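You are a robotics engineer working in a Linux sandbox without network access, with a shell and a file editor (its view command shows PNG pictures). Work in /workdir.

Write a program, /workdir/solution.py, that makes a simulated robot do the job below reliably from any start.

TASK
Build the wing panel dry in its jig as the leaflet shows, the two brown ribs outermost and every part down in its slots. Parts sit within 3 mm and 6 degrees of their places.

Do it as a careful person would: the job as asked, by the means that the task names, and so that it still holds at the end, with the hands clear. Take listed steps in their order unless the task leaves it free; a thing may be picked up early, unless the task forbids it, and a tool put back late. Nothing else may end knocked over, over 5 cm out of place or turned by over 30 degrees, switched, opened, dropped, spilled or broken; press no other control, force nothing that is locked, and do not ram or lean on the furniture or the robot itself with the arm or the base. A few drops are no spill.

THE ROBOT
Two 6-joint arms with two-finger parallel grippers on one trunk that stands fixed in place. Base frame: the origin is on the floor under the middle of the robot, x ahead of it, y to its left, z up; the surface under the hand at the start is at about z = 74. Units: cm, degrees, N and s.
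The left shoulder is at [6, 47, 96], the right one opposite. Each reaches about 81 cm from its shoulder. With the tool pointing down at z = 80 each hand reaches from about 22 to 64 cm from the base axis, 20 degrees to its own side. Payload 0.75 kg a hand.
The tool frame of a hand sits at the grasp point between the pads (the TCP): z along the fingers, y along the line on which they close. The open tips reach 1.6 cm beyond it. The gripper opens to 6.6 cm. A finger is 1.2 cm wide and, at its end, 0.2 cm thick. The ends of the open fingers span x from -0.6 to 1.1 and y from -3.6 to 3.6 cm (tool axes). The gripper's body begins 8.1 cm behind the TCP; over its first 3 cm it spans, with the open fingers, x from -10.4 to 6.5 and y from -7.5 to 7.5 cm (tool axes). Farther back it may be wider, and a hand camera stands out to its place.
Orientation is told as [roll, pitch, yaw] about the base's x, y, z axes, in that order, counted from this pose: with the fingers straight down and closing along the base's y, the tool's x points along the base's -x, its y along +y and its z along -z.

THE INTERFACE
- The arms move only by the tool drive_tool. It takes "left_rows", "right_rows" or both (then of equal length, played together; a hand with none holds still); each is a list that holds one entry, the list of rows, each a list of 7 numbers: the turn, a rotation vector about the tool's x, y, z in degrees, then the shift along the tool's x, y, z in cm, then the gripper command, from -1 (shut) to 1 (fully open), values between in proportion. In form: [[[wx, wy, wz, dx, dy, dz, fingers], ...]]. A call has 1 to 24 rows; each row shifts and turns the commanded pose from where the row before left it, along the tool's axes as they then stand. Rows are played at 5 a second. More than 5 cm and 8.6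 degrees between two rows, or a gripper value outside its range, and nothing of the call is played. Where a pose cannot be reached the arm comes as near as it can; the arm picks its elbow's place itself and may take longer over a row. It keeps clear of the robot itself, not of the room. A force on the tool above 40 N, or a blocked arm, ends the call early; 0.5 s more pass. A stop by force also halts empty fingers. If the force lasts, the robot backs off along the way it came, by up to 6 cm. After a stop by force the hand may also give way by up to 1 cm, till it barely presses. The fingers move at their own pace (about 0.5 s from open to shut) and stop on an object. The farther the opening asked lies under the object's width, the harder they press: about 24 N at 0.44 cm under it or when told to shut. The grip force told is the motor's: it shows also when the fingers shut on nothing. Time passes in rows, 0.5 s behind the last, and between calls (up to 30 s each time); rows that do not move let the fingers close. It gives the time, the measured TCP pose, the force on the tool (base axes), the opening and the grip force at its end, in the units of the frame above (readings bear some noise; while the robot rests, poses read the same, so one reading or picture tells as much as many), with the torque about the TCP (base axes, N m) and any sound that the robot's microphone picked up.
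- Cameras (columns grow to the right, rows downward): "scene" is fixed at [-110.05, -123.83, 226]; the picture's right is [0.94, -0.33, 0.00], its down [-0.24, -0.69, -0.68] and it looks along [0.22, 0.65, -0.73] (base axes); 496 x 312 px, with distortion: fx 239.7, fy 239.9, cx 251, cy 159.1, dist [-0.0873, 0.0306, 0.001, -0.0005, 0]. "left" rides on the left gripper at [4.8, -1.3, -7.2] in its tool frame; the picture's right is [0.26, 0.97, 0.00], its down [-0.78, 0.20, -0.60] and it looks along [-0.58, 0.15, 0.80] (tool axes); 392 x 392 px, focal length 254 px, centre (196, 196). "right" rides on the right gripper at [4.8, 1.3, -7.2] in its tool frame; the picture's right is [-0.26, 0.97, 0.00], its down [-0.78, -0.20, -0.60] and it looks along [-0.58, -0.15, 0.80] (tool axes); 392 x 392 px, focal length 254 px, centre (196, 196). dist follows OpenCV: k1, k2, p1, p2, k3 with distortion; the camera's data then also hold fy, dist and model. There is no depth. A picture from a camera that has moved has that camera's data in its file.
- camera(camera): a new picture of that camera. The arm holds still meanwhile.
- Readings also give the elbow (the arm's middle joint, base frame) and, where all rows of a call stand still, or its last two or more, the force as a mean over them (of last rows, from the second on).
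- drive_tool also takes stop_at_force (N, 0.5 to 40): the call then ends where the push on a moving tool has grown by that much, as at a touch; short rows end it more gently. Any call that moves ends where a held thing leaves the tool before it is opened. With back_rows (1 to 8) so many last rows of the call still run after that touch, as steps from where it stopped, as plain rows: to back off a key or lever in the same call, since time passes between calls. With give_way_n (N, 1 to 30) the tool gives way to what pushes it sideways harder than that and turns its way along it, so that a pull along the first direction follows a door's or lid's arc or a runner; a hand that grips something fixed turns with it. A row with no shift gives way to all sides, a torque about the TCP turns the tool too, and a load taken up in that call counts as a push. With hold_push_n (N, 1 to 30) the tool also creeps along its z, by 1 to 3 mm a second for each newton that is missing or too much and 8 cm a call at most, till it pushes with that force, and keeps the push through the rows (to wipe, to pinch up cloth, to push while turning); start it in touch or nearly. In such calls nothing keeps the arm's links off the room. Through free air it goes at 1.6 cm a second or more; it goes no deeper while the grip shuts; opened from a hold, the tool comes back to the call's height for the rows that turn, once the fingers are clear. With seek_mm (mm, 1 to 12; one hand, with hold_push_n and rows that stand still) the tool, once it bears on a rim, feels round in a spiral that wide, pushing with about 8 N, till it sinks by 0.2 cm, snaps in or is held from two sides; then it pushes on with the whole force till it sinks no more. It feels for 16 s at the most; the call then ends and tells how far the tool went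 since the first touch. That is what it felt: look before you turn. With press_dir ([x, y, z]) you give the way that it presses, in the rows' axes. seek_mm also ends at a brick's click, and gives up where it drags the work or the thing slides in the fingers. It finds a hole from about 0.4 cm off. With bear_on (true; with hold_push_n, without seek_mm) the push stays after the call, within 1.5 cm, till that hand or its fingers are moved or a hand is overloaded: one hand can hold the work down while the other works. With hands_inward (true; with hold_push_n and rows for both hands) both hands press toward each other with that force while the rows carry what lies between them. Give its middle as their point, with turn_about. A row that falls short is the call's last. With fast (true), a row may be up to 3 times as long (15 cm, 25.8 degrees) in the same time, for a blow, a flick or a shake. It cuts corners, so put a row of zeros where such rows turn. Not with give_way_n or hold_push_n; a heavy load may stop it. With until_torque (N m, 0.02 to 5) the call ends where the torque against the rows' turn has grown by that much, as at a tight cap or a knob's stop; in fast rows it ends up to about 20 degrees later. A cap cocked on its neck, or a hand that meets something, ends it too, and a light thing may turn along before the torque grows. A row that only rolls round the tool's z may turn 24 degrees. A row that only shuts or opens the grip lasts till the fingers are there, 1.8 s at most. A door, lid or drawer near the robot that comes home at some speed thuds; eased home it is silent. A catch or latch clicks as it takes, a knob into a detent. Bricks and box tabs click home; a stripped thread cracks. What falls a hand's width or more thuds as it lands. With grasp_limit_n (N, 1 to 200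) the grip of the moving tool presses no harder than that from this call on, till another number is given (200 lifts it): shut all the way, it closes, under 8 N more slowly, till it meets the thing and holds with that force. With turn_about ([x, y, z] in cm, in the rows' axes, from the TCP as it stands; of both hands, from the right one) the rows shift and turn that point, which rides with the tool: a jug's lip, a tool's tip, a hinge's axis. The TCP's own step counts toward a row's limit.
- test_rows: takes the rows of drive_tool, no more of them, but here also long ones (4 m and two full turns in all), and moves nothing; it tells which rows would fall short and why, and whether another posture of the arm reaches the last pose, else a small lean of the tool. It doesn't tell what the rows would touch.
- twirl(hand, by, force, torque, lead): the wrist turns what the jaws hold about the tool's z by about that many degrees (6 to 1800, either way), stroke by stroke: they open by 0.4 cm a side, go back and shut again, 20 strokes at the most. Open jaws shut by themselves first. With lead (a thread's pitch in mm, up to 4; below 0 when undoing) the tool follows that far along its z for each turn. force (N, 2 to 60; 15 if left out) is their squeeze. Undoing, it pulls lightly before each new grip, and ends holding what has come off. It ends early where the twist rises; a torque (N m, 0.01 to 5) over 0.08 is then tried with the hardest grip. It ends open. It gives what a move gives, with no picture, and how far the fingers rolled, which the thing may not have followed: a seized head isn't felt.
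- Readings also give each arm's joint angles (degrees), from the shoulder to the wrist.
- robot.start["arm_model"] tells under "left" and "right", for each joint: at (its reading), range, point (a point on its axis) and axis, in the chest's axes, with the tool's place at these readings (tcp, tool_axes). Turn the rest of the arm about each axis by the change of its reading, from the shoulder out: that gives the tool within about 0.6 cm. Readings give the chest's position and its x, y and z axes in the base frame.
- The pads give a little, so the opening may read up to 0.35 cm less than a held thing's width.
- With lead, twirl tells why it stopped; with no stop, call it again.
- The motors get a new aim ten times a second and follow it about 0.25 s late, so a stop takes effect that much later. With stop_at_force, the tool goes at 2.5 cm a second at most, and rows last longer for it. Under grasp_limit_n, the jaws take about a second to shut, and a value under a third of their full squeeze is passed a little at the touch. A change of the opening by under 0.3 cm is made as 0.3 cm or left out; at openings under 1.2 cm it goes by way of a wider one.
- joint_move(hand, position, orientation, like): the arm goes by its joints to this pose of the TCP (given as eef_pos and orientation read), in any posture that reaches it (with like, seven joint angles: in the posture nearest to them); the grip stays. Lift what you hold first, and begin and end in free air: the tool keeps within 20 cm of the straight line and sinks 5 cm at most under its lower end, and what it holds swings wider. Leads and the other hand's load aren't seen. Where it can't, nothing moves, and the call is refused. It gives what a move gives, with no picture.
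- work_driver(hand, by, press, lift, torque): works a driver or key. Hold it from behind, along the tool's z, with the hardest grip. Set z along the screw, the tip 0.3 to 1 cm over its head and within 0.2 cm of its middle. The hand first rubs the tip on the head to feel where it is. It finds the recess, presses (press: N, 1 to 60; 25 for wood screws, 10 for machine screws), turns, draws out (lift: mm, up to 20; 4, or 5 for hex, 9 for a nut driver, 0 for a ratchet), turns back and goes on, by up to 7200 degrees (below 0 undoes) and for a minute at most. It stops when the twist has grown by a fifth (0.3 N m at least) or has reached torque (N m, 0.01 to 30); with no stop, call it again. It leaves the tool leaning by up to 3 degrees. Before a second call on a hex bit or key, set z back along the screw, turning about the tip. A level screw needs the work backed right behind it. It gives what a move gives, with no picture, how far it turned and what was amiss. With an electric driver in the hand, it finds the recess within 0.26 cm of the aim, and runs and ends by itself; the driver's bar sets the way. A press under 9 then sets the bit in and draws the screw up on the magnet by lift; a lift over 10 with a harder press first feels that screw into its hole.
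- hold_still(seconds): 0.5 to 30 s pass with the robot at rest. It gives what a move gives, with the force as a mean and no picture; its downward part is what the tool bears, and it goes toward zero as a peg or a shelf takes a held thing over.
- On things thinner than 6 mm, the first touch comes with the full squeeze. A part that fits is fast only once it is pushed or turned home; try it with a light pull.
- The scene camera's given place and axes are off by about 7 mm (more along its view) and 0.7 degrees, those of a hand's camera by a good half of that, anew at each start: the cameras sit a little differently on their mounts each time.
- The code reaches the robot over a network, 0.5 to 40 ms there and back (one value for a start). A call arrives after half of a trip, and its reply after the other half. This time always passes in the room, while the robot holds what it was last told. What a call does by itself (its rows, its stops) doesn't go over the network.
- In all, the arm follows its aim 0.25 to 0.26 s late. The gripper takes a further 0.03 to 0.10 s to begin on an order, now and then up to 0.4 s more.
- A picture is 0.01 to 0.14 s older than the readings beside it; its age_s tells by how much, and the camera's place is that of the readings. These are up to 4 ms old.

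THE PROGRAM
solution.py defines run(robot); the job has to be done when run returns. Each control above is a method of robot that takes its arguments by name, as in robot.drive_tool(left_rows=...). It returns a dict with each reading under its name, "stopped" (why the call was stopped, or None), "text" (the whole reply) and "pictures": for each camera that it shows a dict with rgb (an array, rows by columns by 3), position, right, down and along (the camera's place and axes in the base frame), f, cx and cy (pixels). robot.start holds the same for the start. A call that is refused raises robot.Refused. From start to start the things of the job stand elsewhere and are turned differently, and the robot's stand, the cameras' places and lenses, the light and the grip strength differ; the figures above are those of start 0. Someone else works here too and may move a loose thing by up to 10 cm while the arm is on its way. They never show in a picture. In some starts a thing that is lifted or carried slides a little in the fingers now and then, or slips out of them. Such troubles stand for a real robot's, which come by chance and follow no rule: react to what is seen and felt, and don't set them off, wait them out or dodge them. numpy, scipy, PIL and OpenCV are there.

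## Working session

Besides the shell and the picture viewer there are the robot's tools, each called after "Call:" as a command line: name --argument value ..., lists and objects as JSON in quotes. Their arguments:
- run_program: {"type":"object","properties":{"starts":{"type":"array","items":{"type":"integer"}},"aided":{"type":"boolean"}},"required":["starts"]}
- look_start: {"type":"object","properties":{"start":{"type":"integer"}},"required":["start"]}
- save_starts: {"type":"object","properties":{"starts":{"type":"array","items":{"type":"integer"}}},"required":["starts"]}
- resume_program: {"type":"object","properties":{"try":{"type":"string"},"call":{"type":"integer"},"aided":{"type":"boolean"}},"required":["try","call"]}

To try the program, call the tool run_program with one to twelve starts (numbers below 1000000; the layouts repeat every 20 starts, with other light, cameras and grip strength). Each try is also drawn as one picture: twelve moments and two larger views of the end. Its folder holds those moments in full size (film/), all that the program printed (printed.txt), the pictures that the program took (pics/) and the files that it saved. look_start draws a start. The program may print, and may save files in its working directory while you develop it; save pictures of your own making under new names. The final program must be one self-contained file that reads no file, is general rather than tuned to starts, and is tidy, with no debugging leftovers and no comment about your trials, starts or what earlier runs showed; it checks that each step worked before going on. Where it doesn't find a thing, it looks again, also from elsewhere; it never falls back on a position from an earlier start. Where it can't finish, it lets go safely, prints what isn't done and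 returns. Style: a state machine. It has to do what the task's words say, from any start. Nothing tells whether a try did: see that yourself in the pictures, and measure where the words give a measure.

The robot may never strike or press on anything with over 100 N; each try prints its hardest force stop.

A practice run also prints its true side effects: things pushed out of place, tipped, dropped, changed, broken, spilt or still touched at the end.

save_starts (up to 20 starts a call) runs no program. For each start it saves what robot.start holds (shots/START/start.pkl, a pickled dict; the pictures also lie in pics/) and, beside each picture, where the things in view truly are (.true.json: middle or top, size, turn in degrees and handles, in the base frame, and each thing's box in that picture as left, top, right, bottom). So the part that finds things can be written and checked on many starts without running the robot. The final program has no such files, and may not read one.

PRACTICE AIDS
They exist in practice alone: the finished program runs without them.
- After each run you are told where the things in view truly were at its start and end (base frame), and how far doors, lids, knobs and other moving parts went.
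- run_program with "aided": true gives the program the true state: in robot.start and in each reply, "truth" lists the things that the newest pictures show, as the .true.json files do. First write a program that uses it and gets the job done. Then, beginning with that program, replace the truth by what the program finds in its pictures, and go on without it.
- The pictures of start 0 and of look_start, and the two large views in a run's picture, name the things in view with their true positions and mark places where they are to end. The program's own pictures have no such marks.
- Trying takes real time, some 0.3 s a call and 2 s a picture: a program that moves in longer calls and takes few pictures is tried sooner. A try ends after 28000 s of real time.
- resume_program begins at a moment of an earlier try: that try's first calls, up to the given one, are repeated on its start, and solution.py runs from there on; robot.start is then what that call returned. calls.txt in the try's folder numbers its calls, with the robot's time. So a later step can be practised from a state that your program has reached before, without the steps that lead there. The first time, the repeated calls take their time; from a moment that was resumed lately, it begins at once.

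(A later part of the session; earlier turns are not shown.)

View /workdir/tmp/a.png

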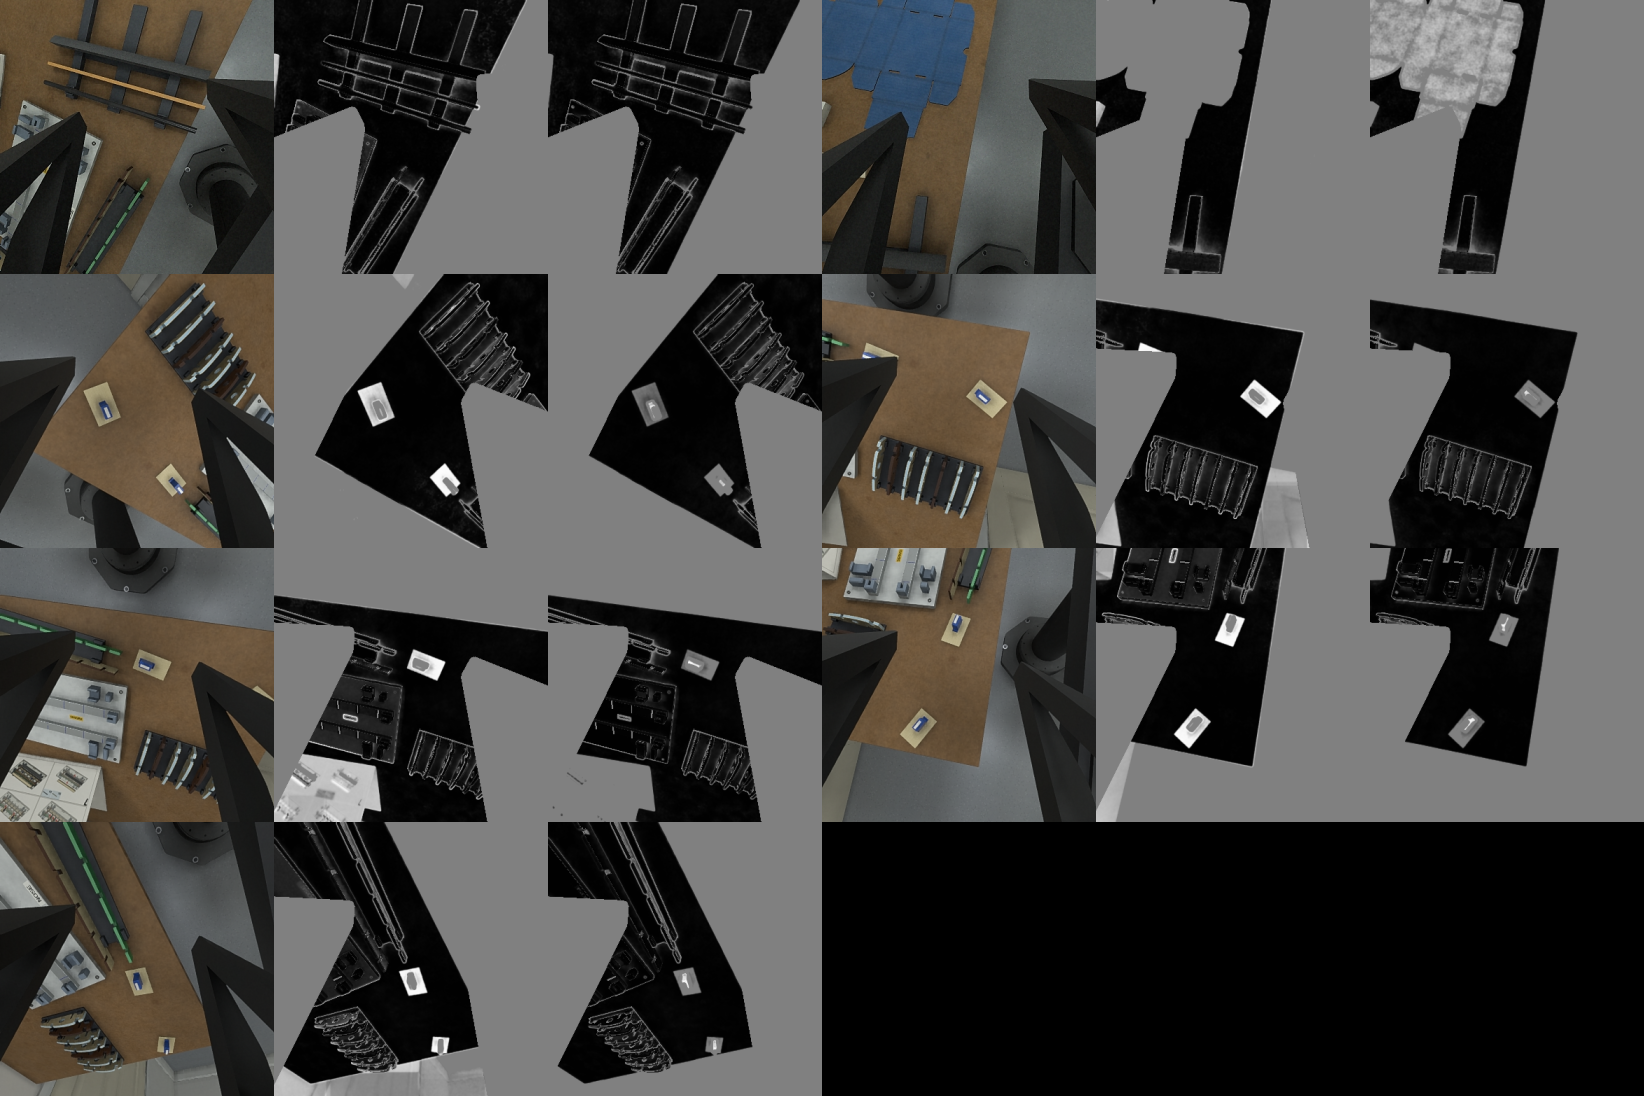

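```bash
cd /workdir && ls -la . src dev tmp runs | head -150 && wc -l src/*.py dev/*.py && cat src/10_frames.py
```

```text
.:
total 132
drwxr-xr-x 10 agent agent  4096 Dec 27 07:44 .
drwxr-xr-x 22 root  root   4096 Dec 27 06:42 ..
drwxr-xr-x  2 agent agent  4096 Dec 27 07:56 __pycache__
drwxr-xr-x  2 agent agent  4096 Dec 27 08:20 dev
-rw-r--r--  1 agent agent  2240 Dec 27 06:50 explib.py
-rw-r--r--  1 agent agent  3290 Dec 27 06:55 explib2.py
-rw-r--r--  1 agent agent  1315 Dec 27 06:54 kin.py
-rwxr-xr-x  1 agent agent   211 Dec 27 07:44 mk
drwxr-xr-x  2 agent agent  4096 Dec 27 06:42 pics
-rw-r--r--  1 agent agent  2074 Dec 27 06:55 plan1.py
-rw-r--r--  1 agent agent  1836 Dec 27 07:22 plan2.py
-rw-r--r--  1 agent agent   797 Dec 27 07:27 plan3.py
drwxr-xr-x 31 agent agent  4096 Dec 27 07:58 runs
drwxr-xr-x 22 agent agent  4096 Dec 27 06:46 shots
-rw-r--r--  1 agent agent 61139 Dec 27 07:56 solution.py
drwxr-xr-x  2 agent agent  4096 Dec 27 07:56 src
drwxr-xr-x  3 agent agent  4096 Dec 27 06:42 start0
drwxr-xr-x  2 agent agent  4096 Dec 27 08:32 tmp
-rw-r--r--  1 agent agent  2293 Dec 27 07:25 tools.py

dev:
total 80
drwxr-xr-x  2 agent agent 4096 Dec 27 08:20 .
drwxr-xr-x 10 agent agent 4096 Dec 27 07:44 ..
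-rw-r--r--  1 agent agent 3555 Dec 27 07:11 ba.py
-rw-r--r--  1 agent agent 1145 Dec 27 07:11 col.py
-rw-r--r--  1 agent agent 3019 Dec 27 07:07 fit0.py
-rw-r--r--  1 agent agent  511 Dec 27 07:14 kerr.py
-rw-r--r--  1 agent agent 1943 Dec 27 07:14 kerr2.py
-rw-r--r--  1 agent agent 1756 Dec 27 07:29 kerr3.py
-rw-r--r--  1 agent agent 3977 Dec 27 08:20 lib.py
-rw-r--r--  1 agent agent 5500 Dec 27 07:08 models0.py
-rw-r--r--  1 agent agent  269 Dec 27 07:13 ov.py
-rwxr-xr-x  1 agent agent  451 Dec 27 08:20 par
-rw-r--r--  1 agent agent 1445 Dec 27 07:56 rec.py
-rw-r--r--  1 agent agent 2066 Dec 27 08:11 t_cal.py
-rw-r--r--  1 agent agent  909 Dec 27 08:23 t_find.py
-rw-r--r--  1 agent agent 1037 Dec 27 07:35 t_jig.py
-rw-r--r--  1 agent agent 7446 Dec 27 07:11 vis0.py
-rw-r--r--  1 agent agent  555 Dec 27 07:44 watch.py

runs:
total 124
drwxr-xr-x 31 agent agent 4096 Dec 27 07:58 .
drwxr-xr-x 10 agent agent 4096 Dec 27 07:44 ..
drwxr-xr-x  3 agent agent 4096 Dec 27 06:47 002_start1
drwxr-xr-x  4 agent agent 4096 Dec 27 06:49 003_start0
drwxr-xr-x  4 agent agent 4096 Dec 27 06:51 004_start2
drwxr-xr-x  4 agent agent 4096 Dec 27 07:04 005_start2
drwxr-xr-x  4 agent agent 4096 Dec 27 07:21 006_start2
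drwxr-xr-x  4 agent agent 4096 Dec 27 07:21 006_start5
drwxr-xr-x  4 agent agent 4096 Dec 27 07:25 007_start2
drwxr-xr-x  4 agent agent 4096 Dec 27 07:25 007_start5
drwxr-xr-x  4 agent agent 4096 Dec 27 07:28 008_start2
drwxr-xr-x  4 agent agent 4096 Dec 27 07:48 009_start1
drwxr-xr-x  4 agent agent 4096 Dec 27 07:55 010_start0
drwxr-xr-x  4 agent agent 4096 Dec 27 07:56 010_start10
drwxr-xr-x  4 agent agent 4096 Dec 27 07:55 010_start2
drwxr-xr-x  4 agent agent 4096 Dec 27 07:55 010_start3
drwxr-xr-x  4 agent agent 4096 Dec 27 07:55 010_start4
drwxr-xr-x  4 agent agent 4096 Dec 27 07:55 010_start5
drwxr-xr-x  4 agent agent 4096 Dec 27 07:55 010_start6
drwxr-xr-x  4 agent agent 4096 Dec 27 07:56 010_start7
drwxr-xr-x  4 agent agent 4096 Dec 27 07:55 010_start8
drwxr-xr-x  4 agent agent 4096 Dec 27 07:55 010_start9
drwxr-xr-x  4 agent agent 4096 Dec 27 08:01 011_start11
drwxr-xr-x  4 agent agent 4096 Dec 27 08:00 011_start12
drwxr-xr-x  4 agent agent 4096 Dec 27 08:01 011_start13
drwxr-xr-x  4 agent agent 4096 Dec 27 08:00 011_start14
drwxr-xr-x  4 agent agent 4096 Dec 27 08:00 011_start15
drwxr-xr-x  4 agent agent 4096 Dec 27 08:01 011_start16
drwxr-xr-x  4 agent agent 4096 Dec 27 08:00 011_start17
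drwxr-xr-x  4 agent agent 4096 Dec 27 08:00 011_start18
drwxr-xr-x  4 agent agent 4096 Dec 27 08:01 011_start19

src:
total 84
drwxr-xr-x  2 agent agent  4096 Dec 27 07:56 .
drwxr-xr-x 10 agent agent  4096 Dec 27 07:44 ..
-rw-r--r--  1 agent agent  8872 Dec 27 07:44 10_frames.py
-rw-r--r--  1 agent agent 11755 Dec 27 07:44 20_shapes.py
-rw-r--r--  1 agent agent 17729 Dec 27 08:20 30_vision.py
-rw-r--r--  1 agent agent  6042 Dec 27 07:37 40_arms.py
-rw-r--r--  1 agent agent  6722 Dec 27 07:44 50_room.py
-rw-r--r--  1 agent agent  7242 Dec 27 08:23 60_bench.py
-rw-r--r--  1 agent agent  4385 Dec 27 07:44 90_builder.py

tmp:
total 11168
drwxr-xr-x  2 agent agent    4096 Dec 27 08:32 .
drwxr-xr-x 10 agent agent    4096 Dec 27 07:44 ..
-rw-r--r--  1 agent agent 1431023 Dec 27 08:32 a.png
-rw-r--r--  1 agent agent 3781535 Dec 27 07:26 b.png
-rw-r--r--  1 agent agent   21908 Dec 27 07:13 ba.pkl
-rw-r--r--  1 agent agent 3770524 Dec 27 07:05 c.png
-rw-r--r--  1 agent agent     485 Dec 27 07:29 cal2.pkl
-rw-r--r--  1 agent agent 2311323 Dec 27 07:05 d.png
-rw-r--r--  1 agent agent    1242 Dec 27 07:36 jigs.pkl
-rw-r--r--  1 agent agent     998 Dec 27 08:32 o1
-rw-r--r--  1 agent agent     920 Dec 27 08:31 o2
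-rw-r--r--  1 agent agent    2867 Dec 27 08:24 things0.pkl
-rw-r--r--  1 agent agent    3207 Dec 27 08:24 things1.pkl
-rw-r--r--  1 agent agent    2867 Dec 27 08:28 things10.pkl
-rw-r--r--  1 agent agent    2867 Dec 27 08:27 things11.pkl
-rw-r--r--  1 agent agent    3207 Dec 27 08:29 things12.pkl
-rw-r--r--  1 agent agent    2867 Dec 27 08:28 things13.pkl
-rw-r--r--  1 agent agent    2867 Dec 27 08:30 things14.pkl
-rw-r--r--  1 agent agent    3043 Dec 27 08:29 things15.pkl
-rw-r--r--  1 agent agent    2867 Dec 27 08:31 things16.pkl
-rw-r--r--  1 agent agent    3207 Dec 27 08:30 things17.pkl
-rw-r--r--  1 agent agent    2867 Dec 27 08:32 things18.pkl
-rw-r--r--  1 agent agent    2867 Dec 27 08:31 things19.pkl
-rw-r--r--  1 agent agent    3043 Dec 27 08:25 things2.pkl
-rw-r--r--  1 agent agent    3043 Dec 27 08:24 things3.pkl
-rw-r--r--  1 agent agent    3207 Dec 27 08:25 things4.pkl
-rw-r--r--  1 agent agent    2867 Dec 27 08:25 things5.pkl
-rw-r--r--  1 agent agent    2868 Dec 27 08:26 things6.pkl
-rw-r--r--  1 agent agent    3207 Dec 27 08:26 things7.pkl
-rw-r--r--  1 agent agent    3207 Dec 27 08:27 things8.pkl
-rw-r--r--  1 agent agent    3031 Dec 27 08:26 things9.pkl
  227 src/10_frames.py
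  253 src/20_shapes.py
  341 src/30_vision.py
  133 src/40_arms.py
  124 src/50_room.py
  151 src/60_bench.py
  105 src/90_builder.py
   67 dev/ba.py
   25 dev/col.py
   51 dev/fit0.py
   11 dev/kerr.py
   27 dev/kerr2.py
   27 dev/kerr3.py
   65 dev/lib.py
   79 dev/models0.py
    6 dev/ov.py
   30 dev/rec.py
   31 dev/t_cal.py
   13 dev/t_find.py
   19 dev/t_jig.py
  126 dev/vis0.py
   15 dev/watch.py
 1926 total
"""Builds the wing panel dry in its jig, with two arms and their hand cameras.

The fixed jig serves to calibrate both arms. Every thing is found by matching
its shape against the pictures, and a state machine then carries the parts
into the jig in the leaflet's order. Units: cm, degrees and N.
"""
from collections import namedtuple

import cv2
import numpy as np
from scipy.spatial import cKDTree
from scipy.spatial.transform import Rotation

cv2.setNumThreads(1)
RANDOM = np.random.default_rng(1)
TABLE_Z = 74.0
HANDS = ("right", "left")
SIDE = {"left": 1, "right": -1}


# ---------------------------------------------------------------- frames
# A frame is a 4 x 4 matrix, or a stack of them. A twist is a shift in cm
# followed by a rotation vector in degrees.

def shift(x=0.0, y=0.0, z=0.0):
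    origin = np.stack(np.broadcast_arrays(x, y, z), -1)
    frame = np.tile(np.eye(4), origin.shape[:-1] + (1, 1))
    frame[..., :3, 3] = origin
    return frame


def turn(axis, degrees):
    i, j = {"x": (1, 2), "y": (2, 0), "z": (0, 1)}[axis]
    angle = np.radians(degrees)
    frame = np.tile(np.eye(4), np.shape(angle) + (1, 1))
    frame[..., i, i] = frame[..., j, j] = np.cos(angle)
    frame[..., j, i] = np.sin(angle)
    frame[..., i, j] = -np.sin(angle)
    return frame


def inverse(frame):
    result = frame.copy()
    result[..., :3, :3] = np.swapaxes(frame[..., :3, :3], -1, -2)
    result[..., :3, 3:] = -result[..., :3, :3] @ frame[..., :3, 3:]
    return result


def apply(frame, points):
    points = np.asarray(points, float)
    origin = frame[..., :3, 3] if points.ndim == 1 else frame[..., None, :3, 3]
    return points @ np.swapaxes(frame[..., :3, :3], -1, -2) + origin


def from_twist(twist):
    twist = np.asarray(twist, float)
    frame = shift(twist[..., 0], twist[..., 1], twist[..., 2])
    frame[..., :3, :3] = Rotation.from_rotvec(twist[..., 3:], degrees=True).as_matrix()
    return frame


def twist_between(start, end):
    """The twist, in the axes of start, that leads to end."""
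    step = inverse(start) @ end
    rotation = Rotation.from_matrix(step[..., :3, :3]).as_rotvec(degrees=True)
    return np.concatenate([step[..., :3, 3], rotation], -1)


def adjoint(frame):
    """Carries a small twist from a frame's own axes into those of its parent."""
    matrix = np.zeros(frame.shape[:-2] + (6, 6))
    matrix[..., :3, :3] = matrix[..., 3:, 3:] = frame[..., :3, :3]
    matrix[..., :3, 3:] = np.radians(np.cross(frame[..., :3, 3:], frame[..., :3, :3], axis=-2))
    return matrix


def carried(covariance, matrix):
    return matrix @ covariance @ np.swapaxes(matrix, -1, -2)


def spread(*deviations):
    return np.diag(np.square(deviations))


def norm(vectors):
    return np.linalg.norm(vectors, axis=-1)


def heading(frame):
    return np.degrees(np.arctan2(-frame[0, 1], frame[1, 1]))


# ---------------------------------------------------------------- kinematics

UPPER_ARM, FOREARM, WRIST_TO_TCP = np.hypot(6, 30), 30.0, 19.97
ELBOW_OFFSET = np.degrees(np.arctan2(6, 30))
JOINT_LOW = np.array([-100, -60, 24, -125, 10, -172])
JOINT_HIGH = np.array([120, 68.5, 150, 125, 108, 172])
DOWN = turn("y", 180)
CAMERA_MOUNT = {"left": from_twist([4.8, -1.3, -7.2, -31.18, -23.96, 72.45]),
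                "right": from_twist([4.8, 1.3, -7.2, -25.71, -33.38, 100.83])}


def shoulder(hand):
    return shift(6, 47 * SIDE[hand], 96)


def forward(hand, joints):
    """The tool frame that the robot reads at these six joint angles."""
    q = np.moveaxis(np.asarray(joints, float), -1, 0)
    sign = -SIDE[hand]
    return (shoulder(hand) @ turn("z", sign * q[0])
            @ turn("y", q[1] + ELBOW_OFFSET) @ shift(z=UPPER_ARM)
            @ turn("y", q[2] - ELBOW_OFFSET) @ shift(z=FOREARM)
            @ turn("z", sign * q[3]) @ turn("y", q[4]) @ turn("z", sign * q[5])
            @ shift(z=WRIST_TO_TCP))


def backward(hand, tool):
    """The joint angles for a tool frame; the arm is stretched where it is out of reach."""
    sign = -SIDE[hand]
    wrist = inverse(shoulder(hand)) @ tool @ shift(z=-WRIST_TO_TCP)
    x, y, z = np.moveaxis(wrist[..., :3, 3], -1, 0)
    cosine = (x * x + y * y + z * z - UPPER_ARM ** 2 - FOREARM ** 2) / (2 * UPPER_ARM * FOREARM)
    bend = np.arccos(np.clip(cosine, -1, 1))
    azimuth = np.arctan2(y, x)
    lift = (np.arctan2(np.hypot(x, y), z)
            - np.arctan2(FOREARM * np.sin(bend), UPPER_ARM + FOREARM * np.cos(bend)))
    m = turn("y", -np.degrees(lift + bend)) @ turn("z", -np.degrees(azimuth)) @ wrist
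    angles = np.stack([sign * azimuth, lift, bend,
                       sign * np.arctan2(m[..., 1, 2], m[..., 0, 2]),
                       np.arccos(np.clip(m[..., 2, 2], -1, 1)),
                       sign * np.arctan2(m[..., 2, 1], -m[..., 2, 0])], -1)
    return np.degrees(angles) + [0, -ELBOW_OFFSET, ELBOW_OFFSET, 0, 0, 0]


def joint_room(joints):
    """Degrees left to the nearest joint limit; below zero where a pose is not to be used."""
    return np.minimum(joints - JOINT_LOW, JOINT_HIGH - joints).min(-1)


class Calibration:
    """Where the hands and their cameras truly are, learnt from pictures of the jig.

    Each arm has 18 errors: of the camera's mount, of its joint readings and of
    its shoulder. The last three values are the place of the jig.
    """

    ARM_DEVIATION = [0.3] * 3 + [0.5] * 3 + [0.7] * 3 + [2.5] * 3 + [0.7, 0.4, 0.5] + [0.5] * 3
    SLICE = {"left": slice(0, 18), "right": slice(18, 36)}
    PICTURE_NOISE = spread(0.025, 0.025, 0.025, 0.06, 0.06, 0.06)

    def __init__(self):
        self.prior = spread(*self.ARM_DEVIATION * 2, 10, 10, 10)
        self.forget()

    def forget(self):
        self.covariance = self.prior
        self.expected = np.zeros(39)
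        self.values = np.zeros(39)
        self.sightings = []

    def base(self, hand, values):
        mounted = shoulder(hand)
        return mounted @ from_twist(values[self.SLICE[hand]][12:]) @ inverse(mounted)

    def tool(self, hand, joints, values=None):
        values = self.values if values is None else values
        return self.base(hand, values) @ forward(hand, joints + values[self.SLICE[hand]][6:12])

    def joints(self, hand, tool):
        nominal = inverse(self.base(hand, self.values)) @ tool
        return backward(hand, nominal) - self.values[self.SLICE[hand]][6:12]

    def mount(self, hand, values=None):
        values = self.values if values is None else values
        return CAMERA_MOUNT[hand] @ from_twist(values[self.SLICE[hand]][:6])

    def camera(self, hand, joints, values=None):
        return self.tool(hand, joints, values) @ self.mount(hand, values)

    def jig(self, values=None):
        x, y, yaw = (self.values if values is None else values)[36:]
        return shift(x, y, TABLE_Z) @ turn("z", yaw)

    def guess_jig(self, pose):
        self.values[36:] = self.expected[36:] = pose[0, 3], pose[1, 3], heading(pose)

    def jig_in_camera(self, hand, joints, values=None):
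        return inverse(self.camera(hand, joints, values)) @ self.jig(values)

    def jacobian(self, hand, joints):
        """How the jig's frame in a picture moves with each of the values."""
        now = self.jig_in_camera(hand, joints)
        columns = np.zeros(now.shape[:-2] + (6, 39))
        for k in np.r_[self.SLICE[hand], 36:39]:
            moved = self.jig_in_camera(hand, joints, self.values + 0.01 * np.eye(39)[k])
            columns[..., k] = twist_between(now, moved) / 0.01
        return columns

    def picture_noise(self, hand, joints):
        return carried(self.PICTURE_NOISE, adjoint(inverse(self.jig_in_camera(hand, joints))))

    def doubt(self, hand, joints):
        """The covariance of the jig's frame as this camera should see it."""
        return (carried(self.covariance, self.jacobian(hand, joints))
                + self.picture_noise(hand, joints))

    def learn(self, hand, joints, seen, covariance):
        """Takes in the jig's frame as seen in one picture, and solves for all values anew."""
        weight = np.linalg.inv(covariance + self.picture_noise(hand, joints))
        self.sightings.append((hand, joints, seen, weight, self.jacobian(hand, joints)))
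        for patience in (np.inf, 60, 20):
            normal = np.linalg.inv(self.prior)
            pull = normal @ (self.expected - self.values)
            for hand, joints, seen, weight, jacobian in self.sightings:
                miss = twist_between(self.jig_in_camera(hand, joints), seen)
                trust = 1 / max(1.0, miss @ weight @ miss / patience)
                normal += trust * jacobian.T @ weight @ jacobian
                pull += trust * jacobian.T @ weight @ miss
            self.covariance = np.linalg.inv(normal)
            self.values = self.values + self.covariance @ pull

    def count(self, hand):
        return sum(sighting[0] == hand for sighting in self.sightings)
```

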